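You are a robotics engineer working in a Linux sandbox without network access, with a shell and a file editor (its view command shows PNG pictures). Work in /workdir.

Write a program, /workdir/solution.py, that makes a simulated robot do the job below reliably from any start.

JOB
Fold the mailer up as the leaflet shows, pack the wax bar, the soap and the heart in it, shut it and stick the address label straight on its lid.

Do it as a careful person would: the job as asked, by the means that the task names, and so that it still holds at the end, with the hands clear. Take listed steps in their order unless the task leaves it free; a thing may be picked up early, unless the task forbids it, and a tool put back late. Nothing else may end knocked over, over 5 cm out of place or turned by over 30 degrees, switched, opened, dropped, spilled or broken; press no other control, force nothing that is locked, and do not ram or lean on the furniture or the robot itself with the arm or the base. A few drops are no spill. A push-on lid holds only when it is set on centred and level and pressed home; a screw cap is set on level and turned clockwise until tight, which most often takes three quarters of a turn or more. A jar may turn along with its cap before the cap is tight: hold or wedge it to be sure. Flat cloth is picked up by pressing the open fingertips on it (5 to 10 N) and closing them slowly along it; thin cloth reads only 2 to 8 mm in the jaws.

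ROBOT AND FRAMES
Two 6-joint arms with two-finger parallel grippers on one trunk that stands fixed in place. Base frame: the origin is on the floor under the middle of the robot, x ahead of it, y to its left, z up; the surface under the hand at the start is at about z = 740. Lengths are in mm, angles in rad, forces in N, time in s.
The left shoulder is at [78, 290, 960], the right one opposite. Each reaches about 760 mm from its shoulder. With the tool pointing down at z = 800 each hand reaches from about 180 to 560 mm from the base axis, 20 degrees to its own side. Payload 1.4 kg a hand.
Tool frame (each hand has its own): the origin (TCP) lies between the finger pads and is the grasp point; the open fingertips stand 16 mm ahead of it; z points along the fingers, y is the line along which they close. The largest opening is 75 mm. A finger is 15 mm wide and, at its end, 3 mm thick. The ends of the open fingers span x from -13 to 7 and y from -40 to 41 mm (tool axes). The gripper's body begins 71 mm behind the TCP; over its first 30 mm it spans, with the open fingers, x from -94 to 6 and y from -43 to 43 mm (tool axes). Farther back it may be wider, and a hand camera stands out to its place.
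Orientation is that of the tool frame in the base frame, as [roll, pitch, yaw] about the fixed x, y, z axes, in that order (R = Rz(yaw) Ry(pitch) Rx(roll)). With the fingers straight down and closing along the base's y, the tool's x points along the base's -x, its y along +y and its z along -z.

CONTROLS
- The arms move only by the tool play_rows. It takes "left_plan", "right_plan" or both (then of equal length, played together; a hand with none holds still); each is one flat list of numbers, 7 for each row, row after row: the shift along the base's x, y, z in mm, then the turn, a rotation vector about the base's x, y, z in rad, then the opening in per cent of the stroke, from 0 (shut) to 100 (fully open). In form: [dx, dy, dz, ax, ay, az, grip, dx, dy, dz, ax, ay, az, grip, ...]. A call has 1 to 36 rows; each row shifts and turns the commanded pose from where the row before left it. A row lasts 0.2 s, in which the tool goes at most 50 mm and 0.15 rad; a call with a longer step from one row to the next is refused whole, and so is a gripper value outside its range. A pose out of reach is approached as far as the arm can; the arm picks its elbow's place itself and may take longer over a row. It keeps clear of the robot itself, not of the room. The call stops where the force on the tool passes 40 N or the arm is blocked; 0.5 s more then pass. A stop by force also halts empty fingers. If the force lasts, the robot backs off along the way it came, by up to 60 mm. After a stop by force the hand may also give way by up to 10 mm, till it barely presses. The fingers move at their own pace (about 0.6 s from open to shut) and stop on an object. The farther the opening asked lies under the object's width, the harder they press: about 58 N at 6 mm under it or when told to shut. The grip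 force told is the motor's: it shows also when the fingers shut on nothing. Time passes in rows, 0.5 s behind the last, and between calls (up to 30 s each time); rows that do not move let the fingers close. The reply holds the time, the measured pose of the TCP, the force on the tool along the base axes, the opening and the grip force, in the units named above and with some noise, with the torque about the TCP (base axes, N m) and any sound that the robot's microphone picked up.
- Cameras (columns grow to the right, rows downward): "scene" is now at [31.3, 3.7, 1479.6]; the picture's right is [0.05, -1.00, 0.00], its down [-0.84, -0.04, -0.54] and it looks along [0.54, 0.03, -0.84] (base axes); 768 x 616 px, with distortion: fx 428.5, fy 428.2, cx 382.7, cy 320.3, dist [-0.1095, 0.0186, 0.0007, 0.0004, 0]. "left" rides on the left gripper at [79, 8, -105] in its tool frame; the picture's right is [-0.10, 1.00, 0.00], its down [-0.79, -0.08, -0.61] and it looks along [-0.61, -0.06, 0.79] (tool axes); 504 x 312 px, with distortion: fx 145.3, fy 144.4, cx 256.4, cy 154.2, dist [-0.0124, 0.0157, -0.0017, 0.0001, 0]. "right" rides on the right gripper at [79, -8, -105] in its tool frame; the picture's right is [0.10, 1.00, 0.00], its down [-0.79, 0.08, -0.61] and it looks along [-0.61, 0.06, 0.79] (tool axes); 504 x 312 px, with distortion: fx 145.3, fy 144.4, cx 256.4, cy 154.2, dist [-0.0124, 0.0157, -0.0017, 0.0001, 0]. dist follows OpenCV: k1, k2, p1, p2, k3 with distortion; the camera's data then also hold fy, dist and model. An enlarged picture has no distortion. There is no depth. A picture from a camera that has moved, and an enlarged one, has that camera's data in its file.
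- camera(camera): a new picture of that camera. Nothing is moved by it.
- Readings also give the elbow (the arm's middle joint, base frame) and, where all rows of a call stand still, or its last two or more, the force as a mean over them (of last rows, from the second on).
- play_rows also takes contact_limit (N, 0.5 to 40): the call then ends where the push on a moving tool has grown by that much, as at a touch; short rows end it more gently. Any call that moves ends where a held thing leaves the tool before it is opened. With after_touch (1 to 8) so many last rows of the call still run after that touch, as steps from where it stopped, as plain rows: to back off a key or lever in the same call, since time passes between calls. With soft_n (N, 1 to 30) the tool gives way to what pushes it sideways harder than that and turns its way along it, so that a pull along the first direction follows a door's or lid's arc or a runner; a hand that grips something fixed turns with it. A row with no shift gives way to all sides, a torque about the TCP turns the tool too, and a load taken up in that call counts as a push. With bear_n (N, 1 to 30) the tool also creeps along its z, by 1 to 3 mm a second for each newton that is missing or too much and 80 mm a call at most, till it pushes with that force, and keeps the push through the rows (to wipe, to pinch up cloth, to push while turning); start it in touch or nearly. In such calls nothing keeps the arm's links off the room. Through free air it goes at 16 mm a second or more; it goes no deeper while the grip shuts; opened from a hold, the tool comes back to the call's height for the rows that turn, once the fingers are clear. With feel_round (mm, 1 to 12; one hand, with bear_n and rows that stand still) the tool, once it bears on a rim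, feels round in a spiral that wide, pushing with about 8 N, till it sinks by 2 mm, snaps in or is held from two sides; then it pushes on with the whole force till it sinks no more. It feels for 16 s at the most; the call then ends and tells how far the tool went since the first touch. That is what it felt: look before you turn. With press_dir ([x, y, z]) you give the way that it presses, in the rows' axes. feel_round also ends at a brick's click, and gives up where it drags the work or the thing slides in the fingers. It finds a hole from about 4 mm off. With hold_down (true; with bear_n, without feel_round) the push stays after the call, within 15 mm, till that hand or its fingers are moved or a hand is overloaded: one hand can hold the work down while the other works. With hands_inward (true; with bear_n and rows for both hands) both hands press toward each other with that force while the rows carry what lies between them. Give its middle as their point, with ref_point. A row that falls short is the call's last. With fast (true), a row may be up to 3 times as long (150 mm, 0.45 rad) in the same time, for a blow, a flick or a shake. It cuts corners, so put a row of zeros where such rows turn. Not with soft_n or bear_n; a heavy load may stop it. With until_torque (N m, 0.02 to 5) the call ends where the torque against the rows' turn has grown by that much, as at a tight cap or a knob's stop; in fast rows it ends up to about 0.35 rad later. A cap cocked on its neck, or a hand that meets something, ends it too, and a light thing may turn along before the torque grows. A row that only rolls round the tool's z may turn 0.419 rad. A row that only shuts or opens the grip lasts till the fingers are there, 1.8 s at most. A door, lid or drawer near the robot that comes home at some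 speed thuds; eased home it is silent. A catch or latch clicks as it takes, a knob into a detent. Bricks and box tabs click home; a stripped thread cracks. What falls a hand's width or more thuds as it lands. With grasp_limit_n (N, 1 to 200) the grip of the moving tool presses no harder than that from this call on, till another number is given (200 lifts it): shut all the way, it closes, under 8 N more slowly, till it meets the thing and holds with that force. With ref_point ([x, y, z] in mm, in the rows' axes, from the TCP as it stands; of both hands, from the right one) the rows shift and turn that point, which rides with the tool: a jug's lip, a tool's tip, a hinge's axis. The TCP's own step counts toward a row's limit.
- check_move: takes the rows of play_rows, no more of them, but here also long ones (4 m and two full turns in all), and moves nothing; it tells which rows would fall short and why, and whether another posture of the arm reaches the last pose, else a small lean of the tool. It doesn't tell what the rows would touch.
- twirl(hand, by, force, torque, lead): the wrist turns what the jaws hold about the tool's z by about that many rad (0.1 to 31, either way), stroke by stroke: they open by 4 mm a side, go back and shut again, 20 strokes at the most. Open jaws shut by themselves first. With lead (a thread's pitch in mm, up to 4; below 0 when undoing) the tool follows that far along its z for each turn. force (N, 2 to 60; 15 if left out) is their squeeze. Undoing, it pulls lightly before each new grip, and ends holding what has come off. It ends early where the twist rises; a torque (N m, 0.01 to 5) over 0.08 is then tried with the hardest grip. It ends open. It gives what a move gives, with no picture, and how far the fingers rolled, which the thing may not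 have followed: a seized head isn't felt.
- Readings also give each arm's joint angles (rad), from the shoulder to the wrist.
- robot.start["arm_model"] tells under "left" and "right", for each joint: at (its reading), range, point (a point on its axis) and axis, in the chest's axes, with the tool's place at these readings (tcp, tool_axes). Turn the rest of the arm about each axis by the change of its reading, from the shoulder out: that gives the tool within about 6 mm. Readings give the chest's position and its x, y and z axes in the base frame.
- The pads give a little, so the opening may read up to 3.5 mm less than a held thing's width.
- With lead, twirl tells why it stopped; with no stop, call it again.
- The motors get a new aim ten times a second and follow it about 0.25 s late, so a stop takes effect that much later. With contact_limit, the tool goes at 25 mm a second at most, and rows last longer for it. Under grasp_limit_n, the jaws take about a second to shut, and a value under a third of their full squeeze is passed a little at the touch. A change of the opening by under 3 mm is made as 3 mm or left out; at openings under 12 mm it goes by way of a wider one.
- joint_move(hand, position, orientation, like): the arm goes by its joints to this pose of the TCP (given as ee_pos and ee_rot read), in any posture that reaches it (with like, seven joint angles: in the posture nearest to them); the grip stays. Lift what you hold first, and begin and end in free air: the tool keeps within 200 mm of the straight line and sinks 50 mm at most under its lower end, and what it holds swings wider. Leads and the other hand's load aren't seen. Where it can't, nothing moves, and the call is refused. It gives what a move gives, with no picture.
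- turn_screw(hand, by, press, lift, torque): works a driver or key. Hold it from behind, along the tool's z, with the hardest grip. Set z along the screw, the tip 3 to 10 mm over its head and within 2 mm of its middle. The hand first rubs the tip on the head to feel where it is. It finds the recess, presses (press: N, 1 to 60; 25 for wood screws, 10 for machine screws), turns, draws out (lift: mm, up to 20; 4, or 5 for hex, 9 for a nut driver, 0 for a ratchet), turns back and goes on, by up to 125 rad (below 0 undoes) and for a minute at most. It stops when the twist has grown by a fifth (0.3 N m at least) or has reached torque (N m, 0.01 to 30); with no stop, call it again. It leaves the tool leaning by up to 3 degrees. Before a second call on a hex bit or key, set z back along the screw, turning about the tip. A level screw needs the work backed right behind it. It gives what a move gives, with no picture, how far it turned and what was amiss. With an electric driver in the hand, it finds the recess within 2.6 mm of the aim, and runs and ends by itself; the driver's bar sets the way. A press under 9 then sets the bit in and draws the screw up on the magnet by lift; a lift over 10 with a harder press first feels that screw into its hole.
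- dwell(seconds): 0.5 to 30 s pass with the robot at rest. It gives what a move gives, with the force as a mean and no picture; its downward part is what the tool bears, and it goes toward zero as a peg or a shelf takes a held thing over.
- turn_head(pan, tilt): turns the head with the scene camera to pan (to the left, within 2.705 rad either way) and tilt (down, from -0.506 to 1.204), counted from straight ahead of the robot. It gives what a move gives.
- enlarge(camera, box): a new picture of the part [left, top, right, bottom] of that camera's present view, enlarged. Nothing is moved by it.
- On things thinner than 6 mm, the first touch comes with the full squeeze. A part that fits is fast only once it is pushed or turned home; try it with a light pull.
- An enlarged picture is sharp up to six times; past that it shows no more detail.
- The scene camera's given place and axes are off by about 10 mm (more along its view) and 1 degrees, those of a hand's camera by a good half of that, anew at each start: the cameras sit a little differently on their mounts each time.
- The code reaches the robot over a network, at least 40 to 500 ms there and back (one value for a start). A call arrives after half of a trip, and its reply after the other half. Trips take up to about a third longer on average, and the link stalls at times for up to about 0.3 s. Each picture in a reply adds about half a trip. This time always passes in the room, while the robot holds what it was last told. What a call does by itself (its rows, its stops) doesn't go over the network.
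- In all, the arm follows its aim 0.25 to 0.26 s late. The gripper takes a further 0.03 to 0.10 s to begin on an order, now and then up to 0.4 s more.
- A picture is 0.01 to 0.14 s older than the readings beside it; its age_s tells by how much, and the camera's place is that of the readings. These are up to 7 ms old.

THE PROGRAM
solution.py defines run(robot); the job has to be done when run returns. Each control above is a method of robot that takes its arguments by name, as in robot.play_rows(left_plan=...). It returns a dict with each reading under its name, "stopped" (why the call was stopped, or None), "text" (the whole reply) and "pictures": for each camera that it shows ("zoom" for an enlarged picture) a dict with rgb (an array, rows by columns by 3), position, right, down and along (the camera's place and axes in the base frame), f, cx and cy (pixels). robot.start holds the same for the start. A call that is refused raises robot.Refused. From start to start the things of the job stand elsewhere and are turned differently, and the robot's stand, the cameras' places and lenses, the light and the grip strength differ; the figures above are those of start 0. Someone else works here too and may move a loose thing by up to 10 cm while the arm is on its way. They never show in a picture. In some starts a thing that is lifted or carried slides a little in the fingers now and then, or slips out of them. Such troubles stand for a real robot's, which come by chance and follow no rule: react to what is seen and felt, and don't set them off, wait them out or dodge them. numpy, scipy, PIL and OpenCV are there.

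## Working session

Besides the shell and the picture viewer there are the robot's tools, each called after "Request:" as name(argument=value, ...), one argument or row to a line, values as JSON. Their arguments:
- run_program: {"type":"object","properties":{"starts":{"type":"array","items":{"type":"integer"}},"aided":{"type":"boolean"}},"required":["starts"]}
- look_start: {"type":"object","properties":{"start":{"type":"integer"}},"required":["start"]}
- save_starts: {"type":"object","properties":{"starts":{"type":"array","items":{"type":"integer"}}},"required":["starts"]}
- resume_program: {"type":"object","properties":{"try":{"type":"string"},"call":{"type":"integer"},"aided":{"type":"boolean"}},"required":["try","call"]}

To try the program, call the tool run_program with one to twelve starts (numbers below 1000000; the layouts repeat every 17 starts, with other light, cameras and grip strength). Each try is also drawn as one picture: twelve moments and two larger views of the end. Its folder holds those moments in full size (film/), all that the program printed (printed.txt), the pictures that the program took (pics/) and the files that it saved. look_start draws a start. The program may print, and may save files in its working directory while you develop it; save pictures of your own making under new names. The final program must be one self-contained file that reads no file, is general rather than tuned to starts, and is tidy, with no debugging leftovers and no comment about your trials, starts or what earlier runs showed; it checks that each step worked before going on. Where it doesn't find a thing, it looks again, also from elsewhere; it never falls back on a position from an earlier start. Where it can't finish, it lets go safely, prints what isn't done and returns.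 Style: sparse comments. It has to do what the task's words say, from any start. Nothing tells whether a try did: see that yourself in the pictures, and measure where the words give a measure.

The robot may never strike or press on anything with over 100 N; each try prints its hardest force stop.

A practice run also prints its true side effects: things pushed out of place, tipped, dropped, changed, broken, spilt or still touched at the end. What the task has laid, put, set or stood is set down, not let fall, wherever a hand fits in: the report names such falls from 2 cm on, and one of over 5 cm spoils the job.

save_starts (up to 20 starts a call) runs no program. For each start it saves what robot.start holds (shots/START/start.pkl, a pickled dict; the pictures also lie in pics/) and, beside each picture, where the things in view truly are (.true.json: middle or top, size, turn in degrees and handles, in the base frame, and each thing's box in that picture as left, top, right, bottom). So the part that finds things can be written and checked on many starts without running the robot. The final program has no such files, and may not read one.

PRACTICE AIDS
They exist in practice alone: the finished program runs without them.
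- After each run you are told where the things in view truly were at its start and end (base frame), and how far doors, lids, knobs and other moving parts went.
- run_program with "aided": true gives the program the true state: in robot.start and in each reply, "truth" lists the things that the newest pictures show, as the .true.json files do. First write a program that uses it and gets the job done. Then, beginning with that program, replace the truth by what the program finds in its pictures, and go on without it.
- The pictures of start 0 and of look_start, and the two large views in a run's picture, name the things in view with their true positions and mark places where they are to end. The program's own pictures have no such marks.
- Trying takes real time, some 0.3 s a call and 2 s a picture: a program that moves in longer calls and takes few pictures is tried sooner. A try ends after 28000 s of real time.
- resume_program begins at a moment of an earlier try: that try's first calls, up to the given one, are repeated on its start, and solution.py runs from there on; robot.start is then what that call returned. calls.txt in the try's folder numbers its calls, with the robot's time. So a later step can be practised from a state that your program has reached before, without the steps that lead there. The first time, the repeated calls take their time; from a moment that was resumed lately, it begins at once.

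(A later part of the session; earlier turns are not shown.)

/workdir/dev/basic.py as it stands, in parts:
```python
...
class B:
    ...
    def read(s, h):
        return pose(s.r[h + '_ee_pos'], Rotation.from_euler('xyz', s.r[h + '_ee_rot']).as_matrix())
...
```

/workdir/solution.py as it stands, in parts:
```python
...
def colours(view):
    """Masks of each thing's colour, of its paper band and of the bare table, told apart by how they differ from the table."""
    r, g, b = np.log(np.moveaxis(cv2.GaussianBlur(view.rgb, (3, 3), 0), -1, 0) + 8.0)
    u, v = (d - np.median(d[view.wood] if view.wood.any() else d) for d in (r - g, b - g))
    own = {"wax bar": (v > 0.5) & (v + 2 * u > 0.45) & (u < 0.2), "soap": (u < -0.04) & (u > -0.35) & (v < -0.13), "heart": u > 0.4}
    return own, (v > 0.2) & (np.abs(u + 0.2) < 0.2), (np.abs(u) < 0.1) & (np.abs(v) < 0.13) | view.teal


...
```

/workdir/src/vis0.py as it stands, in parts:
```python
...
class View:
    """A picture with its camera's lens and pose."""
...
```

```bash
cd /workdir; cat src/model.py src/track.py src/slide.py src/calib.py src/blank.py
```

```text
class Panel:
    """A stiff piece of the mailer, with its crease, in the flat blank's coordinates."""

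    def __init__(self, parent, hinge, out, corners):
        self.parent = parent
        c = vec(*corners)
        self.corners = c if cv2.contourArea(np.float32(c), True) > 0 else c[::-1]
        # The crease's frame: x runs out along the flat panel, y along the crease, z up.
        self.crease = pose((*hinge, CARD / 2), frame(Z, np.cross(Z, (*out, 0))))
        side = np.roll(self.corners, -1, 0) - self.corners
        self.normals = side[:, ::-1] * (1, -1) / np.linalg.norm(side, axis=1, keepdims=True)
        self.offsets = (self.normals * self.corners).sum(1)
        lo, hi = self.corners.min(0), self.corners.max(0)
        grid = np.mgrid[lo[0] + 3:hi[0]:8, lo[1] + 3:hi[1]:8].reshape(2, -1).T
        dots = np.concatenate([self.corners, along_polygon(self.corners, 5, 0)[0], grid[self.beyond(grid) < 0]])
        self.dots = np.column_stack([dots, np.full(len(dots), CARD / 2)])
        self.rim, along = along_polygon(self.corners, 4.0, 1.5)
        self.rim_along = np.column_stack([along, np.zeros(len(along))])
        self.face = grid[self.beyond(grid) < -4][::3]

    def beyond(self, p):
        return (p[..., :2] @ self.normals.T - self.offsets).max(-1)


def make_panels():
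    def both(half):
        return flat_outline(vec(*half))

    panels = {"floor": Panel(None, (0, 0), (1, 0), both([(98.25, -59), (98.25, 59)])),
              "front": Panel("floor", (0, -59), (0, -1), both([(94.8, -121.3), (94.8, -59)])),
              "back": Panel("floor", (0, 59), (0, 1), both([(94.8, 59), (94.8, 122)])),
              "lid": Panel("back", (0, 122), (0, 1), both([(87.05, 122), (87.05, 236.9)])),
              "tuck": Panel("lid", (0, 236.9), (0, 1), both([(82.5, 236.9), (82.2, 272), (80.2, 281), (75, 288), (68, 292), (59, 293.5)]))}
    ear = vec((94.8, 63), (146.5, 63), (149.5, 66), (149.5, 104), (124, 117.5), (94.8, 119.5))
    wing = vec((87.05, 124), (97, 126.6), (106.5, 131), (115, 138), (123, 146), (132.2, 158.6), (141, 173.8), (141, 211), (87.05, 230))
    for hand in HANDS:
        s = -SIDE[hand]
        for name, parent, x, y, corners in (
                ("front ear", "front", 94.8, -91, ear * (1, -1)), ("back ear", "back", 94.8, 91, ear), ("wing", "lid", 87.05, 192, wing),
                ("outer", "floor", 98.25, 0, [(98.25, -60.1), (161.3, -60.1), (161.3, 60.1), (98.25, 60.1)]),
                ("top", hand + " outer", 161.3, 0, [(161.3, -56), (168.1, -55.7), (168.1, 55.7), (161.3, 56)]),
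                ("inner", hand + " top", 168.1, 0, [(168.1, -55.7), (229, -53), (229, 53), (168.1, 55.7)])):
            panels[hand + " " + name] = Panel(parent, (s * x, y), (s, 0), vec(*corners) * (s, 1))
    return panels


PANELS = make_panels()


class Mailer:
    """Where the mailer lies and how far each crease is folded, in degrees."""

    def __init__(self, place, angles=None):
        self.place = place
        self.angle = dict.fromkeys(PANELS, 0.0) | (angles or {})

    def bent(self, angles):
        return Mailer(self.place, self.angle | angles)

    def poses(self):
        out = {None: self.place}
        for name, p in PANELS.items():
            out[name] = out[p.parent] @ p.crease @ pose((0, 0, 0), turn(Y, -self.angle[name])) @ inv(p.crease)
        return out

    def crease(self, name):
        return self.poses()[PANELS[name].parent] @ PANELS[name].crease

    def dots(self, names=PANELS):
        poses = self.poses()
        return np.concatenate([apply(poses[n], PANELS[n].dots) for n in names])


def hull(points):
    """Planes that bound the points: the hull's faces, and more that cut its sharp corners."""
    ways = vec(*[unit(d) for d in np.mgrid[-1:2, -1:2, -1:2].reshape(3, -1).T if d.any()])
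    planes = np.concatenate([spatial.ConvexHull(points).equations, np.column_stack([ways, -(points @ ways.T).max(0)])])
    return np.unique(planes.round(4), axis=0)


def brick(xs, ys, zs):
    return vec(*[(x, y, z) for x in xs for y in ys for z in zs])


FINGER_CUTS = [brick((6, x), (0, y), (z,)) for x, y, z in ((-5, 2, 0), (-31, 5.5, -25), (-64, 15, -50), (-94, 24, -60), (-94, 24, -72))]
FINGER = [np.concatenate(pair) for pair in zip(FINGER_CUTS, FINGER_CUTS[1:])]
BODY = [brick((-94, 6), (-45, 45), (-72, -97)), brick((61, 97), (-26, 26), (-102, -140)), brick((0, 70), (-14, 14), (-105, -135))]
FINGER_HULLS, BODY_HULLS = [hull(p) for p in FINGER], [hull(p) for p in BODY]


def to_segment(points, a, b):
    s = np.clip((points - a) @ (b - a) / ((b - a) @ (b - a)), 0, 1)
    return np.linalg.norm(points - a - s[:, None] * (b - a), axis=1)


class Shape:
    """The room that one arm takes up with its fingertips at t."""

    def __init__(self, arm, t, gap=0.0):
        q, self.room = arm.joints(t)
        self.t, self.gap = t, gap
        p = apply(t @ inv(chain(arm.hand, q)[0] @ TIP), chain(arm.hand, q)[1])
        self.links = [(apply(t, (-44, 0, -110)), p[4], 33), (p[4], p[3], 43), (p[3], p[2], 45), (p[2], p[1], 50)]

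    def distance(self, points, fingers=True):
        """How far each point is from the arm."""
        v = apply(inv(self.t), points)
        d = [(v @ h[:, :3].T + h[:, 3]).max(1) for h in BODY_HULLS]
        if fingers:
            v[:, 1] = np.abs(v[:, 1]) - self.gap / 2
            d += [(v @ h[:, :3].T + h[:, 3]).max(1) for h in FINGER_HULLS]
        return np.min(d + [to_segment(points, a, b) - r for a, b, r in self.links], 0)

    def parts(self):
        fingers = [(p + (0, self.gap / 2, 0)) * (1, s, 1) for p in FINGER for s in (1, -1)]
        return [(apply(self.t, p), 0) for p in fingers + BODY] + [(vec(a, b), r) for a, b, r in self.links]

    def balls(self):
        finger = np.concatenate(FINGER_CUTS) + (0, self.gap / 2, 0)
        corners = apply(self.t, np.concatenate([finger, finger * (1, -1, 1), brick((-94, -44, 6), (-45, 0, 45), (-72, -97)), BODY[1]]))
        balls = [(*(a + (b - a) * s), r) for a, b, r in self.links for s in np.linspace(0, 1, 5)]
        return np.concatenate([np.column_stack([corners, np.zeros(len(corners))]), balls])

    def apart(self, other):
        return min((a.distance(b[:, :3]) - b[:, 3]).min() for a, b in ((self, other.balls()), (other, self.balls())))

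    def off_table(self):
        b = np.delete(self.balls(), np.r_[0:8, 20:28], 0)
        return (b[:, 2] - b[:, 3]).min() - TABLE

    def off_trunk(self):
        b = self.balls()[:-7]
        return (np.linalg.norm(np.maximum(np.abs(b[:, :3] - (0, 0, 800)) - (165, 500, 50), 0), axis=1) - b[:, 3]).min()


def hand_pose(p, lean_x, lean_y, spin):
    """Fingertips at p, the camera toward the bearing spin, and the wrist then leaned toward x and y, in degrees."""
    return pose(p, rot(vec(-lean_y, lean_x, 0) * DEG) @ turn(Z, spin + 180) @ DOWN)


SIDES = max(len(p.corners) for p in PANELS.values())
NORMALS = vec(*[np.resize(p.normals, (SIDES, 2)) for p in PANELS.values()])
OFFSETS = vec(*[np.resize(p.offsets, SIDES) for p in PANELS.values()])


def family(name):
    return [name] + [n for child, p in PANELS.items() if p.parent == name for n in family(child)]


def face_seen(poses, eye, rays):
    """For each ray, the number of the panel whose coloured face it meets first; -1 for a cut edge or none."""
    back = vec(*[inv(poses[n]) for n in PANELS])
    o, d = back[:, :3, :3] @ eye + back[:, :3, 3], rays @ back[:, :3, :3].transpose(0, 2, 1)
    depths = []
    for z in (CARD * (o[:, 2] > CARD / 2), CARD * (o[:, 2] <= CARD / 2)):
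        s = (z - o[:, 2])[:, None] / (d[..., 2] + 1e-12)
        p = o[:, None, :2] + s[..., None] * d[..., :2]
        inside = ((p @ NORMALS.transpose(0, 2, 1)) < OFFSETS[:, None] + 0.01).all(-1) & (s > 0)
        depths.append(np.where(inside, s, np.inf))
    depths = np.concatenate(depths + [np.full((1, len(rays)), 1e9)])
    first = depths.argmin(0)
    return np.where(first < len(PANELS), first, -1)


class Edges:
    """The places in a view where the mailer's colour should end at the given panels' rims, as the model has it."""

    def __init__(self, view, mailer, names, hidden):
        poses, eye, order = mailer.poses(), view.pose[:3, 3], list(PANELS)
        local, owner, uv, normal, faces = [], [], [], [], []
        for n in names:
            p, t = PANELS[n], poses[n]
            for z in (0, CARD):
                rim = np.column_stack([p.rim, np.full(len(p.rim), z)])
                a, b = view.project(apply(t, [rim, rim + p.rim_along]))
                local.append(rim)
                uv.append(a)
                normal.append((b - a)[:, ::-1] * (1, -1))
                owner += [order.index(n)] * len(rim)
            faces.append(apply(t, np.column_stack([p.face, np.full(len(p.face), CARD / 2)])))
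        local, owner, uv, normal = np.concatenate(local), np.array(owner), np.concatenate(uv), np.concatenate(normal)
        normal /= np.linalg.norm(normal, axis=1, keepdims=True) + 1e-9
        faces = view.project(np.concatenate(faces))
        probes = np.concatenate([uv + k * normal for k in (-2, -0.4, 0.4, 2)] + [faces])
        teal = face_seen(poses, eye, view.rays(probes)) >= 0
        free = view.inside(probes, 4) & (view.sample(hidden, probes) < 0.5)
        n = 4 * len(uv)
        a, b, c, d = teal[:n].reshape(4, -1)
        ok = (a == b) & (b != c) & (c == d) & free[:n].reshape(4, -1).all(0)
        normal[c] *= -1
        self.view, self.local, self.owner, self.uv, self.normal = view, local[ok], owner[ok], uv[ok], normal[ok]
        self.faces = faces[teal[n:] & free[n:]]

    def tealness(self, uv):
        return np.clip((self.view.sample(self.view.hue, uv) - 0.03) / 0.09, 0, 1) if len(uv) else np.zeros(0)

    def evidence(self):
        return np.max([self.tealness(self.uv + (k - 2) * self.normal) * (1 - self.tealness(self.uv + (k + 2) * self.normal))
                       for k in (-2, 0, 2)], 0)

    def score(self):
        return (self.evidence() - 0.35).sum() - (1 - self.tealness(self.faces)).sum()

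    def snap(self, reach):
        """Moves each place to the nearest end of the colour; tells which were found."""
        if not len(self.uv):
            return np.zeros(0, bool)
        s = np.arange(-reach - 3, reach + 3.01, 0.5)
        line = self.uv[:, None] + s[None, :, None] * self.normal[:, None]
        tint, teal = ndimage.gaussian_filter1d(self.view.sample(self.view.tint, line), 1.2, axis=1), self.tealness(line)
        drop = (tint[:, 5:-7] - tint[:, 7:-5]) * teal[:, 2:-10] * (1 - teal[:, 10:-2])
        k = (drop * (1 - 0.5 * np.abs(s[6:-6]) / reach)).argmax(1)
        i = np.arange(len(k))
        self.uv = self.uv + s[k + 6, None] * self.normal
        return (teal[i, k + 2] > 0.6) & (teal[i, k + 10] < 0.5) & (drop[i, k] > 2)

    def points(self, poses):
        t = vec(*[poses[n] for n in PANELS])[self.owner]
        return (t[:, :3, :3] @ self.local[..., None])[..., 0] + t[:, :3, 3]

    def miss(self, poses):
        return ((self.view.project(self.points(poses)) - self.uv) * self.normal).sum(1)


def arm_mask(view, shapes):
    mask = np.zeros((view.h, view.w), np.uint8)
    for shape in shapes:
        for part, radius in shape.parts():
            depth = apply(inv(view.pose), part)[:, 2].min()
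            if depth > 20:
                outline = cv2.convexHull(np.int32(np.clip(view.project(part), -20000, 20000)))
                cv2.fillConvexPoly(mask, outline, 1)
                cv2.polylines(mask, [outline], True, 1, int(min(2 * (radius + 3) * view.f[0] / depth, 900)) + 1)
    return mask.astype(np.float32)


def scan_crease(view, hidden, mailer, names, angles, unsure=()):
    """The best fitting angle, the same for each of the named creases."""
    parts = [n for n in family(names[0]) if not any(n in family(u) for u in unsure if u in family(names[0]))]

    def score(a):
        return Edges(view, mailer.bent(dict.fromkeys(names, a)), parts, hidden).score()

    return mailer.bent(dict.fromkeys(names, float(max(np.arange(angles[0], angles[1] + 1, 2), key=score))))


def search_mailer(view, hidden, mailer, reach=112):
    """Where the mailer's outline fits best, far round its last place."""
    teal = cv2.blur(np.clip((view.hue - 0.03) / 0.09, 0, 1), (5, 5))
    shifts = np.mgrid[-reach:reach + 1:7, -reach:reach + 1:7, :1].reshape(3, -1).T
    best = (-1, mailer)
    for yaw in range(-30, 31, 5):
        turned = Mailer(mailer.place @ level(0, 0, yaw, 0), mailer.angle)
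        e = Edges(view, turned, PANELS, 0 * hidden)
        uv, normal = view.project(e.points(turned.poses())[::3] + shifts[:, None]), 8 * e.normal[::3]
        score = (view.sample(teal, uv - normal) - view.sample(teal, uv + normal)).sum(1)
        best = max(best, (score.max(), Mailer(shifted(turned.place, shifts[score.argmax()]), mailer.angle)), key=lambda b: b[0])
    return best[1]


def fit_mailer(views, mailer, free, reaches=(8, 5, 3, 2), stay=1.0):
    """Fits the mailer's place and the named creases to the views; gives it with the share of its edges that fit."""
    start, x = mailer, np.zeros(3 + len(free))

    def model(x):
        return Mailer(start.place @ level(*x[:3], 0), start.angle | {n: start.angle[n] + a for n, a in zip(free, x[3:])})

    for reach in reaches:
        edges = [Edges(v, model(x), PANELS, hidden) for v, hidden in views]
        found = np.concatenate([e.snap(reach) for e in edges])

        def error(x):
            poses = model(x).poses()
            return np.concatenate([e.miss(poses) for e in edges]) * found

        r = error(x)
        jac = np.column_stack([(error(x + 0.05 * d) - r) / 0.05 for d in np.eye(len(x))])
        prior, dx = np.diag(np.concatenate([np.full(3, 0.02 * stay), np.full(len(free), 0.05)])), 0 * x
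        for _ in range(8):
            w = 1 / (1 + ((r + jac @ dx) / (0.3 * reach)) ** 2)
            dx = -np.linalg.solve(jac.T @ (jac * w[:, None]) + prior, jac.T @ (r * w) + prior @ x)
        x = x + dx
    return model(x), (found & (np.abs(r + jac @ dx) < 1.5)).sum() / max(len(found), 50)


def finger_pose(hand, p):
    """A hand that points down at p, leaning toward its own shoulder as far as its reach asks for."""
    out = vec(p[0] - 60, p[1] - 300 * SIDE[hand], 0)
    lean = np.clip((np.linalg.norm(out) - 380) / 4.5, 0, 40) * DEG
    z = unit(unit(out) * math.tan(lean) - Z - SIDE[hand] * 0.2 * Y)
    return pose(p, frame(z, unit(Y + 0.3 * SIDE[hand] * X)))


def find_table_edge(view):
    """How far ahead the table begins, where the work is done."""
    xs, ys = np.meshgrid(np.arange(100, 640, 2.0), np.arange(-400, 501, 10.0))
    uv = view.project(np.stack([xs, ys, 0 * xs + TABLE], -1))
    rgb, wood = view.sample(view.rgb, uv), view.sample(view.wood, uv) > 0.5
    r, g, _ = np.median(rgb[wood & (xs > 340)], 0)
    top = wood & (rgb[..., 1] > 0.68 * g) & (rgb[..., 1] > (g / r - 0.07) * rgb[..., 0])
    step = ndimage.correlate1d(top.astype(float), np.repeat([-1.0, 1.0], 10), axis=1)

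    def fit(line):
        columns = np.round((line[0] + line[1] * ys[:, 0] - 100) / 2).astype(int)
        return step[np.arange(len(ys)), columns.clip(0)].sum()

    x, slope = max(((x, k) for x in range(130, 380, 3) for k in np.arange(-0.2, 0.21, 0.02)), key=fit)
    return x + 120 * abs(slope)


def between(a, b, s, pivot=(0, 48, 0)):
    """Part of the way from place a to place b, turning about the blank's middle."""
    return blend(a @ pose(pivot), b @ pose(pivot), s) @ inv(pose(pivot))


FOLLOW = 0.7


def off_card(points):
    return np.min([p.beyond(points) for p in PANELS.values()], 0)


def choose_fingers(rig, mailer, goal, edge):
    """Two points on the flat blank by which the hands can take it to the goal, though they slip on it."""
    grid = np.mgrid[-210:211:15, -105:286:15].reshape(2, -1).T
    grid = np.column_stack([grid, np.full(len(grid), CARD)])
    shares = np.linspace(0, 1, 5)
    tracks = np.stack([apply(between(mailer.place, goal, s / FOLLOW), grid) for s in shares], 1)
    slips = np.stack([apply(inv(between(mailer.place, goal, s)), tracks[:, k]) for k, s in enumerate(shares)], 1)
    on_card = np.max([off_card(slips + d) for d in 10 * vec(X, Y, -X, -Y)], (0, 2)) < 2
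    usable = {}
    for h in HANDS:
        reach = np.linalg.norm(tracks[..., :2] - (60, 300 * SIDE[h]), axis=-1)
        ok = (tracks[..., 0] > max(edge + 25, 270)) & (reach > 250) & (reach < 560) & (tracks[..., 1] > -215)
        usable[h] = np.flatnonzero(ok.all(1) & on_card), np.maximum(reach.max(1) - 430, 0)
    (i, far_i), (j, far_j) = usable[L], usable[R]
    across = (tracks[i][:, None, :, 1] - tracks[j][:, :, 1]).min(-1)
    span = np.linalg.norm(grid[i][:, None] - grid[j], axis=-1)
    off = np.linalg.norm((grid[i][:, None] + grid[j]) / 2 - (0, 48, CARD), axis=-1)
    cost = np.abs(span - 320) + 0.5 * off + 0.7 * (far_i[i][:, None] + far_j[j]) + np.maximum(160 - across, 0)
    cost[(across < 100) | (span < 220)] = np.inf
    for k in np.argsort(cost, None)[:12]:
        a, b = np.unravel_index(k, cost.shape)
        if np.isfinite(cost[a, b]):
            shapes = [[Shape(rig.arm[h], finger_pose(h, p)) for p in tracks[n]] for h, n in ((L, i[a]), (R, j[b]))]
            if all(min(l.room, r.room) > 0.08 and l.apart(r) > 20 and min(l.off_trunk(), r.off_trunk()) > 10 for l, r in zip(*shapes)):
                return {L: grid[i[a]], R: grid[j[b]]}
    return None


def stroke(rig, mailer, goal, points, press=4.0):
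    """Presses on two points of the blank and slides it toward the goal."""
    def ways(s, up=0.0, down=0.0, drag=0.0):
        out = {}
        for h, p in points.items():
            here, ahead = (apply(between(mailer.place, goal, k / FOLLOW), p) for k in (s, s + 0.01))
            out[h] = Way(finger_pose(h, here + up * Z), 0, -down * Z + drag * unit(ahead - here + 1e-6))
        return out

    def paths(steps):
        return {h: [w[h] for w in steps] for h in HANDS}

    rig.travel(paths([ways(0, 90), ways(0, 30)]))
    rig.move(paths([ways(0, 8), ways(0), ways(0, down=press)] + [ways(s, 0, press, 0.5 * press) for s in np.linspace(0, 1, 7)]), 16)
    show(rig,'stroke')
    let_up(rig, HANDS, 90)


def let_up(rig, hands, height):
    """Takes the push off where the hands have got to, and lifts them."""
    for h in hands:
        rig.way[h] = Way(rig.at(h), rig.way[h].gap, rig.force(h))
    rig.move({h: [rig.at(h), shifted(rig.at(h), 10 * Z), shifted(rig.at(h), height * Z)] for h in hands})


def slide_flat(rig, mailer, goal, edge):
    """Slides the flat blank clear of the things round it, turns it there and brings it to the goal."""
    middle = vec(edge + 205, 20, TABLE)
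    for _ in range(16):
        turning = abs(wrap(yaw_of(goal) - yaw_of(mailer.place)))
        if turning < 4 and np.linalg.norm(goal[:3, 3] - mailer.place[:3, 3]) < 12:
            return mailer
        aim = goal
        if turning > 25:
            centred = np.linalg.norm(apply(mailer.place, (0, 48, 0)) - middle) < 35
            aim = pose(middle, (goal if centred else mailer.place)[:3, :3]) @ pose((0, -48, 0))
        for share in 0.8 ** np.arange(10):
            there = between(mailer.place, aim, share)
            points = choose_fingers(rig, mailer, there, edge)
            if points:
                break
        else:
            raise GiveUp("the blank lies where the hands can't slide it")
        log('plan',brief(mailer),'->',brief(Mailer(there)),points[L][:2],points[R][:2])
        stroke(rig, mailer, there, points)
        mailer = see_flat(rig)
    raise GiveUp("the blank doesn't follow the hands")


def shapes_now(rig):
    return [Shape(rig.arm[h], rig.at(h), rig.width(h)) for h in HANDS]


def see_flat(rig):
    place, share = find_flat_blank([rig.scene_view()], OUTLINE)
    view = rig.close_up(apply(place, (0, 50, 0)), 330)
    return fit_mailer([(view, arm_mask(view, shapes_now(rig)))], Mailer(place), [], (20, 12, 6, 3, 2))[0]


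def fingertip_ray(view):
    """Direction to the end of the shut fingers in an enlarged picture of their own camera."""
    grey = view.rgb.astype(np.float32)
    dark = (np.abs(view.tint) < 0.12 * grey.mean(2) + 5) & (grey.max(2) < 110) & ~view.wood
    labels, _ = ndimage.label(ndimage.binary_opening(dark, np.ones((7, 7))))
    rows = np.bincount(labels[-3][labels[-3] > 0], minlength=2)
    ys, xs = np.nonzero(labels == rows.argmax())
    if not rows.any() or ys.min() < 5:
        return None
    top = ys < ys.min() + 25
    if not 15 < np.ptp(xs[top]) < 60:
        return None
    return (vec(xs[top].mean(), ys.min()) - view.c) / view.f


def survey_poses(hand, middle):
    s, out = SIDE[hand], []
    for dx, dy, z, lean_x, lean_y, spin in ((-20, 40, 190, 0, 25, 0), (-90, 110, 130, 40, 0, 30), (-110, 40, 120, 10, 10, -70),
                                            (40, 110, 120, 30, 15, -110), (90, 0, 120, -20, 35, -40), (-20, -90, 120, 15, 20, 10),
                                            (-100, -30, 110, 0, 0, 50), (0, 90, 110, 25, 30, 60), (10, 20, 100, 0, 25, -10)):
        r = turn(X, -lean_x * s) @ turn(Y, -lean_y) @ turn(Z, spin * s) @ DOWN
        out.append(pose(middle + vec(dx, dy * s, z), r))
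    return out


def calibrate_arm(rig, hand, blank):
    """Fits the arm's true kinematics to what its camera sees of the flat blank. Tells whether they fit."""
    arm, errors = rig.arm[hand], None
    arm.shots = []
    middle = apply(blank, (0, 50, 0))
    middle[:2] = np.clip(middle[:2], (390, -60), (470, 60))
    for t in survey_poses(hand, middle):
        if arm.joints(t)[1] < 0.03:
            continue
        rig.travel({hand: Way(t, 0)})
        view, q = rig.hand_view(hand), rig.joints(hand)
        if not arm.shots:
            view.pose = blank @ inv(find_flat_blank([view], OUTLINE)[0]) @ view.pose
        found = locate_camera(view, blank, OUTLINE, (25, 18, 12, 8, 5, 3, 2)[2 * (len(arm.shots) > 2):])
        if found is None or len(found[0]) < 70 or found[3] > 0.22:
            continue
        arm.shots.append((q, arm.load(q), view.pose, len(found[0])))
        if arm.tip_ray is None:
            arm.tip_ray = fingertip_ray(rig.hand_view(hand, [216, 120, 300, 172]))
        errors = arm.fit()
        rig.way[hand] = Way(arm.tip(rig.aim[hand]), 0)
    rig.travel({hand: [shifted(rig.way[hand].t, (0, 0, 80)), PARK[hand]]})
    log('calibrated', hand, errors, arm.tip_ray is not None)
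    return len(arm.shots) > 3 and np.median(errors) < 5


# Half of the flat mailer in its own frame: x to its right, y toward the lid, origin in the middle of the floor.
HALF = vec((10, -121.3), (95, -121.3), (95, -119.5), (124, -117.5), (149.5, -104), (149.5, -66), (146.5, -63),
           (96, -63), (96, -59), (105, -60.1), (161.3, -60.1), (161.3, -56), (229, -53), (229, 53), (161.3, 56),
           (161.3, 60.1), (105, 60.1), (96, 59), (96, 63), (146.5, 63), (149.5, 66), (149.5, 104), (124, 117.5),
           (95, 119.5), (95, 122), (88, 124), (97, 126.6), (106.5, 131), (115, 138), (123, 146), (132.2, 158.6),
           (141, 173.8), (141, 211), (87.5, 230), (87.5, 237), (82.5, 237), (82.2, 272), (80.2, 281), (75, 288),
           (68, 292), (59, 293.5))
OUTLINE = flat_outline(HALF)
```

```bash
cd /workdir; cat src/kin.py src/vis0.py dev/dev.py dev/full.py dev/e31.py dev/b.sh dev/m.sh
```

```text
import itertools
import math
import re

import cv2
import numpy as np
from scipy import ndimage, optimize, spatial
from scipy.spatial.transform import Rotation

L, R = "left", "right"
HANDS = (L, R)
SIDE = {L: 1.0, R: -1.0}
OTHER = {L: R, R: L}
X, Y, Z = np.eye(3)
DOWN = np.diag([-1.0, 1.0, -1.0])


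def vec(*a):
    return np.array(a, float)


def unit(v):
    return np.asarray(v, float) / np.linalg.norm(v)


def rot(v):
    return cv2.Rodrigues(np.asarray(v, float))[0]


def rotvec(m):
    return Rotation.from_matrix(m).as_rotvec()


def turn(axis, deg):
    return rot(np.asarray(axis, float) * math.radians(deg))


def pose(p, r=None):
    t = np.eye(4)
    t[:3, 3] = p
    if r is not None:
        t[:3, :3] = r
    return t


def inv(t):
    return pose(-t[:3, :3].T @ t[:3, 3], t[:3, :3].T)


def apply(t, p):
    return np.asarray(p, float) @ t[:3, :3].T + t[:3, 3]


def nudge(v):
    return pose(v[:3], rot(v[3:6]))


def wrap(deg):
    return (deg + 180.0) % 360.0 - 180.0


Q_REF = vec(0, 0, math.pi / 2, math.pi / 2, math.pi / 2, 0)
Q_MIN = vec(-2.583, -1.535, 0.035, -1.535, 0.035, -2.059)
Q_MAX = vec(3.019, 2.059, 3.054, 1.535, 3.106, 2.059)


def chain(hand, q):
    """Tool pose, joint points and joint axes for the six joint angles."""
    s = SIDE[hand]
    y = 300.0 * s
    points = vec((60, y, 919), (80, y, 960), (80, y, 1224), (325, y, 1284), (325, y, 1210), (325, y, 1174.7))
    axes = vec(-s * Z, Y, Y, Y, s * X, s * Z)
    t = np.eye(4)
    for j in range(6):
        r = rot(axes[j] * (q[j] - Q_REF[j]))
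        step = pose(points[j] - r @ points[j], r)
        points[j], axes[j] = apply(t, points[j]), t[:3, :3] @ axes[j]
        t = t @ step
    return t @ pose((281, y, 1043.7), DOWN), points, axes


def solve_arm(hand, t):
    """Joint angles for a tool pose, and the least distance to a joint limit (below 0: out of reach)."""
    s = SIDE[hand]
    w = apply(t, (-44, 0, -166.3)) - vec(60, 300 * s, 960)
    az = math.atan2(w[1], w[0])
    r = rot(-az * Z) @ t[:3, :3]
    side = math.asin(np.clip(r[1, 2], -1, 1))
    pitch = math.atan2(-r[0, 2], -r[2, 2])
    m = (rot(pitch * Y) @ rot(side * X)).T @ r @ DOWN
    roll = math.atan2(m[1, 0], m[0, 0])
    u = math.hypot(w[0], w[1]) - 20 + 74 * math.sin(pitch)
    v = w[2] + 74 * math.cos(pitch)
    a, b, d = 264.0, math.hypot(245, 60), math.hypot(u, v)
    c = (a * a + b * b - d * d) / (2 * a * b)
    inner = math.acos(np.clip(c, -1, 1))
    q2 = math.atan2(u, v) - math.asin(np.clip(b * math.sin(inner) / d, -1, 1))
    q3 = math.pi / 2 + math.pi / 2 + math.atan2(60, 245) - inner
    q4 = math.pi / 2 + pitch - q2 - (q3 - math.pi / 2)
    q = vec(-s * az, q2, q3, q4, math.pi / 2 + s * side, s * roll)
    room = min((q - Q_MIN).min(), (Q_MAX - q).min(), (a + b - d) / 100)
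    return q, room


TABLE = 740.0
CARD = 2.7


class View:
    """A picture with its camera's lens and pose."""

    def __init__(self, pic):
        self.rgb = np.ascontiguousarray(pic["rgb"])
        self.h, self.w = self.rgb.shape[:2]
        self.f = vec(pic["f"], pic.get("fy", pic["f"]))
        self.c = vec(pic["cx"], pic["cy"])
        self.dist = np.asarray(pic.get("dist", np.zeros(5)), float)
        axes = np.array([pic["right"], pic["down"], pic["along"]], float).T
        self.given = pose(pic["position"], Rotation.from_matrix(axes).as_matrix())
        self.pose = self.given
        r, g, b = np.moveaxis(self.rgb.astype(np.float32), -1, 0)
        self.tint = (g + b) / 2 - r
        self.hue = self.tint / (r + g + b + 30)
        self.teal = (self.tint > 0.17 * (g + r) + 4) & (g > 0.8 * b)
        self.wood = (r - b > 0.17 * (r + b) + 6) & (g > 0.6 * r) & (r > 45)

    def project(self, points, at=None):
        v = apply(inv(self.pose if at is None else at), points)
        n = v[..., :2] / np.maximum(v[..., 2:], 1.0)
        x, y = n[..., 0], n[..., 1]
        k1, k2, p1, p2, _ = self.dist
        r2 = np.minimum(x * x + y * y, 6.0)
        k = 1 + k1 * r2 + k2 * r2 * r2
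        bent = np.stack([x * k + 2 * p1 * x * y + p2 * (r2 + 2 * x * x), y * k + p1 * (r2 + 2 * y * y) + 2 * p2 * x * y], -1)
        return np.where(v[..., 2:] > 5, bent * self.f + self.c, -1e4)

    def rays(self, uv):
        k = vec((self.f[0], 0, self.c[0]), (0, self.f[1], self.c[1]), (0, 0, 1))
        n = cv2.undistortPoints(np.asarray(uv, float).reshape(-1, 1, 2), k, self.dist)[:, 0]
        return np.column_stack([n, np.ones(len(n))]) @ self.pose[:3, :3].T

    def on_level(self, uv, z):
        d = self.rays(uv)
        return self.pose[:3, 3] + d * ((z - self.pose[2, 3]) / d[:, 2:])

    def sample(self, image, uv, outside=0.0):
        uv = np.asarray(uv, np.float32)
        flat = uv.reshape(-1, 2)
        n = len(flat)
        flat = np.concatenate([flat, np.zeros((-n % 512, 2), np.float32)]).reshape(-1, 512, 2)
        out = cv2.remap(np.asarray(image, np.float32), flat, None, cv2.INTER_LINEAR, borderValue=(outside,) * 4)
        return out.reshape(-1, *image.shape[2:])[:n].reshape(*uv.shape[:-1], *image.shape[2:])

    def inside(self, uv, margin=2):
        return ((uv >= margin) & (uv <= vec(self.w, self.h) - 1 - margin)).all(-1)


def level(x, y, yaw, z=TABLE):
    return pose((x, y, z), turn(Z, yaw))


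def yaw_of(t):
    return math.degrees(math.atan2(t[1, 0], t[0, 0]))


def along_polygon(poly, spacing, margin=2.0, closed=True):
    """Points along a polygon's sides with each side's direction."""
    points, tangents = [], []
    for a, b in zip(poly, np.roll(poly, -1, 0) if closed else poly[1:]):
        length = np.linalg.norm(b - a)
        if length > 2 * margin + 1:
            n = max(1, int((length - 2 * margin) / spacing))
            for s in margin + (np.arange(n) + 0.5) * (length - 2 * margin) / n:
                points.append(a + (b - a) * s / length)
                tangents.append((b - a) / length)
    return np.array(points), np.array(tangents)


def flat_outline(half):
    return np.concatenate([half, half[::-1] * (-1, 1)])


def find_flat_blank(views, outline):
    """Coarse pose of the flat blank from its colour, with the share of it that fits."""
    cell = 4.0
    xs, ys = np.meshgrid(np.arange(-120, 1100, cell), np.arange(-800, 800, cell), indexing="ij")
    grid = np.stack([xs, ys, 0 * xs + TABLE + CARD], -1)
    vote = np.zeros(xs.shape, np.float32)
    for v in views:
        vote += v.sample(v.teal.astype(np.float32) - v.wood, v.project(grid))
    vote = np.clip(vote, -1, 1)
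    best, k = (-1e9,), 80
    for yaw in range(0, 360, 3):
        shape = np.zeros((2 * k + 1, 2 * k + 1), np.uint8)
        p = outline @ turn(Z, yaw)[:2, :2].T / cell + k
        cv2.fillPoly(shape, [np.int32(p[:, ::-1] * 16)], 1, shift=4)
        score = cv2.matchTemplate(vote, shape.astype(np.float32), cv2.TM_CCORR) / shape.sum()
        i, j = np.unravel_index(score.argmax(), score.shape)
        best = max(best, (score[i, j], xs[i + k, 0], ys[0, j + k], yaw))
    return level(*best[1:]), best[0]


def find_edges(view, points, outward, reach):
    """Where the card's colour ends near each point, looking outward: pixels, normals and which were found."""
    uv = view.project(points)
    side = view.project(points + np.cross(Z, outward)) - uv
    normal = side[:, ::-1] * (1, -1) / (np.linalg.norm(side, axis=1, keepdims=True) + 1e-9)
    normal *= np.sign(((view.project(points + outward) - uv) * normal).sum(1, keepdims=True))
    s = np.arange(-reach - 3, reach + 3.01, 0.5)
    line = uv[:, None] + s[None, :, None] * normal[:, None]
    tint = ndimage.gaussian_filter1d(view.sample(view.tint, line), 1.2, axis=1)
    teal, wood = view.sample(view.teal, line), view.sample(view.wood, line)
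    drop = tint[:, :-2] - tint[:, 2:]
    k = 6 + (drop[:, 5:-5] * (1 - 0.3 * np.abs(s[6:-6]) / reach)).argmax(1)
    i = np.arange(len(k))
    a, b, c = drop[i, k - 2], drop[i, k - 1], drop[i, k]
    offset = s[k] + 0.5 * np.clip(0.5 * (a - c) / np.minimum(a - 2 * b + c, -1e-6), -1, 1)
    beyond = np.minimum(k[:, None] + np.arange(3, 12), len(s) - 1)
    ok = (teal[i, k - 5] > 0.5) & (wood[i[:, None], beyond].max(1) > 0.5) & (b > 4)
    ok &= view.inside(line[i, k - 6]) & view.inside(line[i, k + 6])
    return uv + offset[:, None] * normal, normal, ok


def outline_points(outline, spacing=5.0):
    p, t = along_polygon(outline, spacing)
    return np.column_stack([p, np.full(len(p), CARD)]), np.column_stack([t[:, 1], -t[:, 0], np.zeros(len(p))])


def locate_camera(view, blank, outline, reaches=(25, 18, 12, 8, 5, 3, 2)):
    """Moves the view's pose until the flat blank's outline fits; gives the edges that were used."""
    points, outward = outline_points(outline)
    points, outward = apply(blank, points), outward @ blank[:3, :3].T
    start, x = view.pose, np.zeros(6)
    scale = vec(1, 1, 1, 0.01, 0.01, 0.01)
    for reach in reaches:
        uv, normal, ok = find_edges(view, points, outward, reach)
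        if ok.sum() < 20:
            view.pose = start
            return None

        def error(x):
            e = ((view.project(points[ok], start @ nudge(x * scale)) - uv[ok]) * normal[ok]).sum(1)
            return np.concatenate([e, x * reach * 0.01])

        fit = optimize.least_squares(error, x, loss="cauchy", f_scale=reach / 5, max_nfev=15)
        x = fit.x
        view.pose = start @ nudge(x * scale)
    good = np.flatnonzero(ok)[np.abs(fit.fun[:-6]) < 1.0]
    return good, uv[good], normal[good], float(np.median(np.abs(fit.fun[:-6])))


def locate_flat(view, blank, outline, reaches=(20, 12, 6, 3, 3)):
    points, outward = outline_points(outline)
    for reach in reaches:
        uv, normal, ok = find_edges(view, apply(blank, points), outward @ blank[:3, :3].T, reach)
        if ok.sum() < 20:
            return None

        def error(x):
            return ((view.project(apply(blank @ level(*x, 0), points[ok])) - uv[ok]) * normal[ok]).sum(1)

        blank = blank @ level(*optimize.least_squares(error, np.zeros(3), loss="cauchy", f_scale=reach / 5, max_nfev=15).x, 0)
    return blank

import os, sys, pickle, traceback
np.set_printoptions(precision=1, suppress=True, linewidth=200)
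LOG = open('log.txt', 'w')
def log(*a):
    print(*[round(float(v), 2) if isinstance(v, (float, np.floating)) else v for v in a], file=LOG, flush=True)

class Spy:
    def __init__(s, robot, n=0):
        s._r = robot; s.n = n; s.truth = robot.start.get('truth'); s.start = robot.start; s.Refused = robot.Refused; s.t = 0
    def __getattr__(s, k):
        f = getattr(s._r, k)
        def g(**kw):
            s.n += 1
            r = f(**kw)
            if r.get('truth'): s.truth = r['truth']
            s.t = r.get('time_s', s.t)
            if r.get('stopped'): log('   STOP', s.n, r['stopped'][:150])
            if k == 'play_rows':
                for l in r['text'].split('\n'):
                    if not l.startswith(('time_s', 'left_', 'right_', 'chest', 'head pan', 'left joints', 'right joints', 'stopped', 'stops so far')): log('   TEXT', s.n, l[:170])
            return r
        return g

def _pack(o):
    if isinstance(o, Spy): return ('@robot',)
    if type(o) is globals().get(type(o).__name__) and type(o).__module__ == __name__ and hasattr(o, '__dict__'):
        return ('@obj', type(o).__name__, {k: _pack(v) for k, v in o.__dict__.items()})
    if isinstance(o, dict): return {k: _pack(v) for k, v in o.items() if k not in ('pictures',)}
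    if isinstance(o, list): return [_pack(v) for v in o]
    return o
def _unpack(o, robot):
    if isinstance(o, tuple) and len(o) and isinstance(o[0], str) and o[0] == '@robot': return robot
    if isinstance(o, tuple) and len(o) and isinstance(o[0], str) and o[0] == '@obj':
        x = object.__new__(globals()[o[1]]); x.__dict__.update({k: _unpack(v, robot) for k, v in o[2].items()}); return x
    if isinstance(o, dict): return {k: _unpack(v, robot) for k, v in o.items()}
    if isinstance(o, list): return [_unpack(v, robot) for v in o]
    return o
def checkpoint(name, state, spy):
    log('CHECKPOINT', name, 'call', spy.n, 't', spy.t)
    pickle.dump((spy.n, _pack(state)), open(f'cp_{name}.pkl', 'wb'))
def restore(path, robot):
    n, st = pickle.load(open('/workdir/runs/' + path, 'rb')); spy = Spy(robot, n)
    return _unpack(st, spy), spy
_last = {}
def angles(spy):
    now = {t['name'].replace('mailer ', '').replace('left ', 'L').replace('right ', 'R').replace(' wall', '').replace(' ear', 'E').replace('wall ',''): round(t['now']) for t in spy.truth or [] if 'now' in t}
    now |= {'@': (*[round(c) for c in t['centre']], round(t['yaw']), t['tilt']) for t in spy.truth or [] if t['name'] == 'mailer'}
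    out = ' '.join(f'{k}={v}' for k, v in now.items() if (v != _last.get(k) if k == '@' else abs(v - _last.get(k, 0)) > 1))
    _last.update({k: v for k, v in now.items() if k == '@' or abs(v - _last.get(k, 0)) > 1})
    return [out]
def show(rig, tag, B=None, hands=HANDS):
    Bi = inv(B) if B is not None else np.eye(4)
    log(rig.robot.n, tag, *[f"{h[0].upper()}{apply(Bi, rig.tip(h))} e{Bi[:3,:3]@(rig.tip(h)-rig.way[h].t[:3,3])} f{Bi[:3,:3]@rig.force(h)} g{rig.width(h)}" for h in hands])
def brief(m):
    return f"[{m.place[0,3]:.1f} {m.place[1,3]:.1f} {yaw_of(m.place):.1f}] "+' '.join(f"{k.replace('left ','L').replace('right ','R').replace(' ear','E')}={v:.1f}" for k,v in m.angle.items() if abs(v)>0.05)
_k = [0]
def snap(rig, p, rad=200, tag=''):
    v = rig.close_up(np.asarray(p, float), rad); log(rig.robot.n, '  snap', _k[0], tag, *angles(rig.robot)); cv2.imwrite(f's{_k[0]:02d}.jpg', v.rgb[..., ::-1]); _k[0] += 1
    return v
def hsnap(rig, h, box=None):
    v = rig.hand_view(h, box); log(rig.robot.n, '  hsnap', _k[0], *angles(rig.robot)); cv2.imwrite(f's{_k[0]:02d}.jpg', v.rgb[..., ::-1]); _k[0] += 1
    return v
def overlay(view, m, hidden=None):
    im = view.rgb.copy()
    e = Edges(view, m, PANELS, np.zeros((view.h, view.w), np.float32) if hidden is None else hidden)
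    if hidden is not None: im[hidden > .5] //= 2
    for p, ev in zip(e.uv, e.evidence()): cv2.circle(im, tuple(np.int32(p * 8)), 12, (255, 255, 0) if ev > .5 else (255, 0, 255), -1, cv2.LINE_AA, 3)
    return im
def keep(im):
    cv2.imwrite(f's{_k[0]:02d}.jpg', im[..., ::-1]); _k[0] += 1
def S(b, tag, p=(0, 20, 50), rad=230):
    show(b.rig, tag, b.mailer.place); snap(b.rig, apply(b.mailer.place, p), rad)
def recentre(b):
    rig=b.rig; d=np.append(np.mean([a.x[6:8] for a in rig.arm.values()],0),0)
    for h,a in rig.arm.items(): a.x[6:9]-=d; rig.way[h]=Way(shifted(rig.way[h].t,-d),rig.way[h].gap,rig.way[h].force)
    rig.scene.pose=shifted(rig.scene.pose,-d); rig.scene_fix=inv(rig.scene.given)@rig.scene.pose; b.mailer.place=shifted(b.mailer.place,-d)
def P(b,tag):
    out=[]
    for p in ((0,70,50),(0,-62,40),(95*b.side,0,60)): b.rig.close_up(apply(b.mailer.place,p),25); out+=angles(b.rig.robot)
    show(b.rig,tag+' '+' '.join(out),b.mailer.place)
DEEP=False
def Q(b,tag,p=None,hands=None):
    b.rig.close_up(apply(b.mailer.place,(92*b.side,0,50) if p is None else p),25)
    show(b.rig,tag+' '+angles(b.rig.robot)[0],b.mailer.place,hands or [b.worker])
def resync(b):
    rig=b.rig; rig.reply=rig.robot.start
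    for h in HANDS:
        t=rig.sent[h]; off=np.linalg.norm(rig.reading(h)[:3,3]-t[:3,3])
        rig.heard(rig.robot.joint_move(hand=h,position=[float(v) for v in t[:3,3]],orientation=[float(v) for v in Rotation.from_matrix(t[:3,:3]).as_euler('xyz')]))
        log('resync',h,off,np.linalg.norm(rig.reading(h)[:3,3]-t[:3,3]))
    b.look()
def LS(b,place,tag,hand=True):
    snap(b.rig,b.rig.tip(R)+(20,0,0),110); show(b.rig,tag+' '+str([(t['centre'],t['yaw'],t['tilt'],t['foot_top_z']) for t in b.rig.robot.truth if t['name']=='address label']),place,[R])
    if hand: hsnap(b.rig,R,[150,90,360,220])
def parked(b):
    rig=b.rig; rig.reply=rig.robot.start
    for h in HANDS: rig.rest(h,0)
    resync(b)
SHUT={'lid':91,'tuck':88,'back':90,'front':90,'left wing':89,'right wing':89}
def drive(robot, cp=None, first=None, last=None, prep=None):
    names=[f.__name__ for _,f in STEPS]
    if cp: 
        (b,),robot=restore(cp,robot); resync(b)
        if prep: prep(b)
    else:
        robot=Spy(robot); b=survey(Rig(robot)); checkpoint('survey',[b],robot)
    try:
        for _,f in STEPS[names.index(first) if first else 0:names.index(last)+1 if last else None]:
            log('====',f.__name__); f(b); checkpoint(f.__name__,[b],robot)
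    except Exception as e:
        log('FAILED',traceback.format_exc()[-700:])
    log(b.rig.sounds)
def run(robot): drive(robot)
def run(robot): drive(robot,'063_start4/cp_clear_goods.pkl','back_wall','right_wall')
#!/bin/bash
cd /workdir; cat $(cat dev/order.txt) dev/dev.py "$@" > solution.py; python3 -m py_compile solution.py
#!/bin/bash
# compact logs of the last n runs (or given dirs); optional grep pattern in $G
cd /workdir; if [[ $1 =~ ^[0-9]{1,2}$ ]]; then ds=$(ls -d runs/* | tail -$1); else ds=$(ls -d runs/$1*); fi
for d in $ds; do echo "## $d"; sed -E "s/ [LR]?(front|back|frontE|backE|outer|top|inner)=(89|90)(\.[0-9])?\b//g; s/'//g; s/np.float64//g; s/array//g; s/  +/ /g" $d/log.txt | grep -E "${G:-.}" | cut -c1-${W:-170}; done
```

```bash
cd /workdir; ls runs | tail -12; ls runs/063_start9; W=200 dev/m.sh 063_start9 | head -60; cat dev/lib.py dev/mont.py
```

```text
059_start4
060_start6
061_start4
062_start4
063_start0
063_start4
063_start9
064_start4
065_start4
066_start4
067_start4
068_start4
calls.txt
cp_survey.pkl
film.png
log.txt
printed.txt
s00.jpg
s01.jpg
s02.jpg
s03.jpg
s04.jpg
s05.jpg
s06.jpg
s07.jpg
s08.jpg
s09.jpg
s10.jpg
s11.jpg
s12.jpg
s13.jpg
s14.jpg
s15.jpg
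solution.py
## runs/063_start9
calibrated left [1.7 1.2 0.8 0.6 1.4 1.1 1. 1.1] True
calibrated right [0.7 1.2 0.8 1.1 0.8 1.5 1.1 0.4 1.3] True
survey 291.4 [-16.7 -0.1 -0. ] [404.0 -48.0 -78.0] 
CHECKPOINT survey call 45 t 77.4
==== clear_goods
good wax bar 0.86 (([403.2, 387.5]), 111)
good soap 0.79 (([553.2, 378.5]), 129)
good heart 1.18 (([434.7, 231.5]), -12)
park wax bar (41, 15, 0) [470. 462. 740.] 0
good wax bar 0.3 (([400.2, 398. ]), 108)
good wax bar 0.86 (([404.7, 387.5]), 111)
good soap 0.79 (([553.2, 378.5]), 129)
good heart 1.18 (([434.7, 231.5]), -12)
park wax bar (41, 15, 0) [470. 462. 740.] 0
good wax bar 0.32 (([400.2, 398. ]), 108)
good wax bar 0.86 (([404.7, 387.5]), 111)
good soap 0.8 (([553.2, 378.5]), 129)
good heart 1.19 (([434.7, 231.5]), -12)
park wax bar (41, 15, 0) [470. 462. 740.] 0
good wax bar 0.3 (([400.2, 398. ]), 108)
good wax bar 0.86 (([404.7, 387.5]), 111)
good soap 0.79 (([553.2, 378.5]), 129)
good heart 1.18 (([434.7, 231.5]), -12)
park wax bar (41, 15, 0) [470. 462. 740.] 0
good wax bar 0.31 (([400.2, 398. ]), 108)
good wax bar 0.86 (([404.7, 387.5]), 111)
good soap 0.79 (([553.2, 378.5]), 129)
good heart 1.18 (([434.7, 231.5]), -12)
park wax bar (41, 15, 0) [470. 462. 740.] 0
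good wax bar 0.31 (([400.2, 398. ]), 108)
good wax bar 0.86 (([404.7, 387.5]), 111)
good soap 0.79 (([553.2, 378.5]), 129)
good heart 1.18 (([434.7, 231.5]), -12)
park wax bar (41, 15, 0) [470. 462. 740.] 0
good wax bar 0.31 (([400.2, 398. ]), 108)
good wax bar 0.86 (([404.7, 387.5]), 111)
good soap 0.79 (([553.2, 380. ]), 129)
good heart 1.18 (([434.7, 231.5]), -12)
park wax bar (41, 15, 0) [470. 462. 740.] 0
good wax bar 0.3 (([400.2, 398. ]), 108)
good wax bar 0.86 (([403.2, 387.5]), 111)
good soap 0.79 (([553.2, 378.5]), 129)
good heart 1.18 (([434.7, 231.5]), -12)
park wax bar (41, 15, 0) [470. 462. 740.] 0
good wax bar 0.31 (([400.2, 398. ]), 108)
FAILED Traceback (most recent call last):
 File "solution.py", line 1946, in drive
 log(====,f.__name__); f(b); checkpoint(f.__name__,[b],robot)
 ~^^^
 File "solution.py", line 1519, in clear_goods
 raise GiveUp("the goods cant be moved out of the way")
<run_path>.GiveUp: the goods cant be moved out of the way
import time,sys,os,pickle,json,glob
os.chdir('/workdir')
_files=[l.strip() for l in open('dev/order.txt') if l.strip()]
exec(compile(''.join(open(f).read() for f in _files),'<src>','exec'),globals())
np.set_printoptions(precision=1, suppress=True, linewidth=200)
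def load_pic(path):
    d=json.load(open(path.replace('.png','.json'))); d['rgb']=cv2.imread(path)[...,::-1]; return d
def truth_of(s):
    out={}
    for g in glob.glob(f'shots/{s}/pics/*.true.json'):
        d=json.load(open(g)); out|={t['name']:t for t in (d if isinstance(d,list) else d['things'])}
    return out
import sys
from PIL import Image
# usage: mont.py out cols width files...
out,cols,w=sys.argv[1],int(sys.argv[2]),int(sys.argv[3]); fs=sys.argv[4:]
from PIL import ImageDraw
ims=[]
for f in fs:
    im=Image.open(f).convert('RGB'); im=im.resize((w,int(im.height*w/im.width)),Image.LANCZOS)
    ImageDraw.Draw(im).text((3,3),f.split('/')[-1],fill=(255,255,0)); ims.append(im)
h=max(i.height for i in ims); rows=-(-len(ims)//cols)
W=Image.new('RGB',(w*cols,h*rows))
for j,im in enumerate(ims): W.paste(im,(w*(j%cols),h*(j//cols)))
W.save('/workdir/pics/'+out+'.png')
```

```bash
cd /workdir; python3 dev/mont.py a 2 700 runs/063_start9/s00.jpg runs/063_start9/s01.jpg; cat > /tmp/t.py <<'E'
exec(open('/workdir/dev/lib.py').read())
im=cv2.imread('runs/063_start9/s01.jpg')[...,::-1]
v=View(dict(rgb=im,f=500,cx=0,cy=0,right=X,down=Y,along=Z,position=(0,0,0)))
own,paper,bare=colours(v)
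o=np.dstack([own['wax bar'],paper,bare]).astype(np.uint8)*255
cv2.imwrite('pics/b.png',o[...,::-1]); print(im.shape)
E
python3 /tmp/t.py; python3 dev/mont.py a 3 520 runs/063_start9/s00.jpg runs/063_start9/s01.jpg pics/b.png
```

```text
(313, 504, 3)
```

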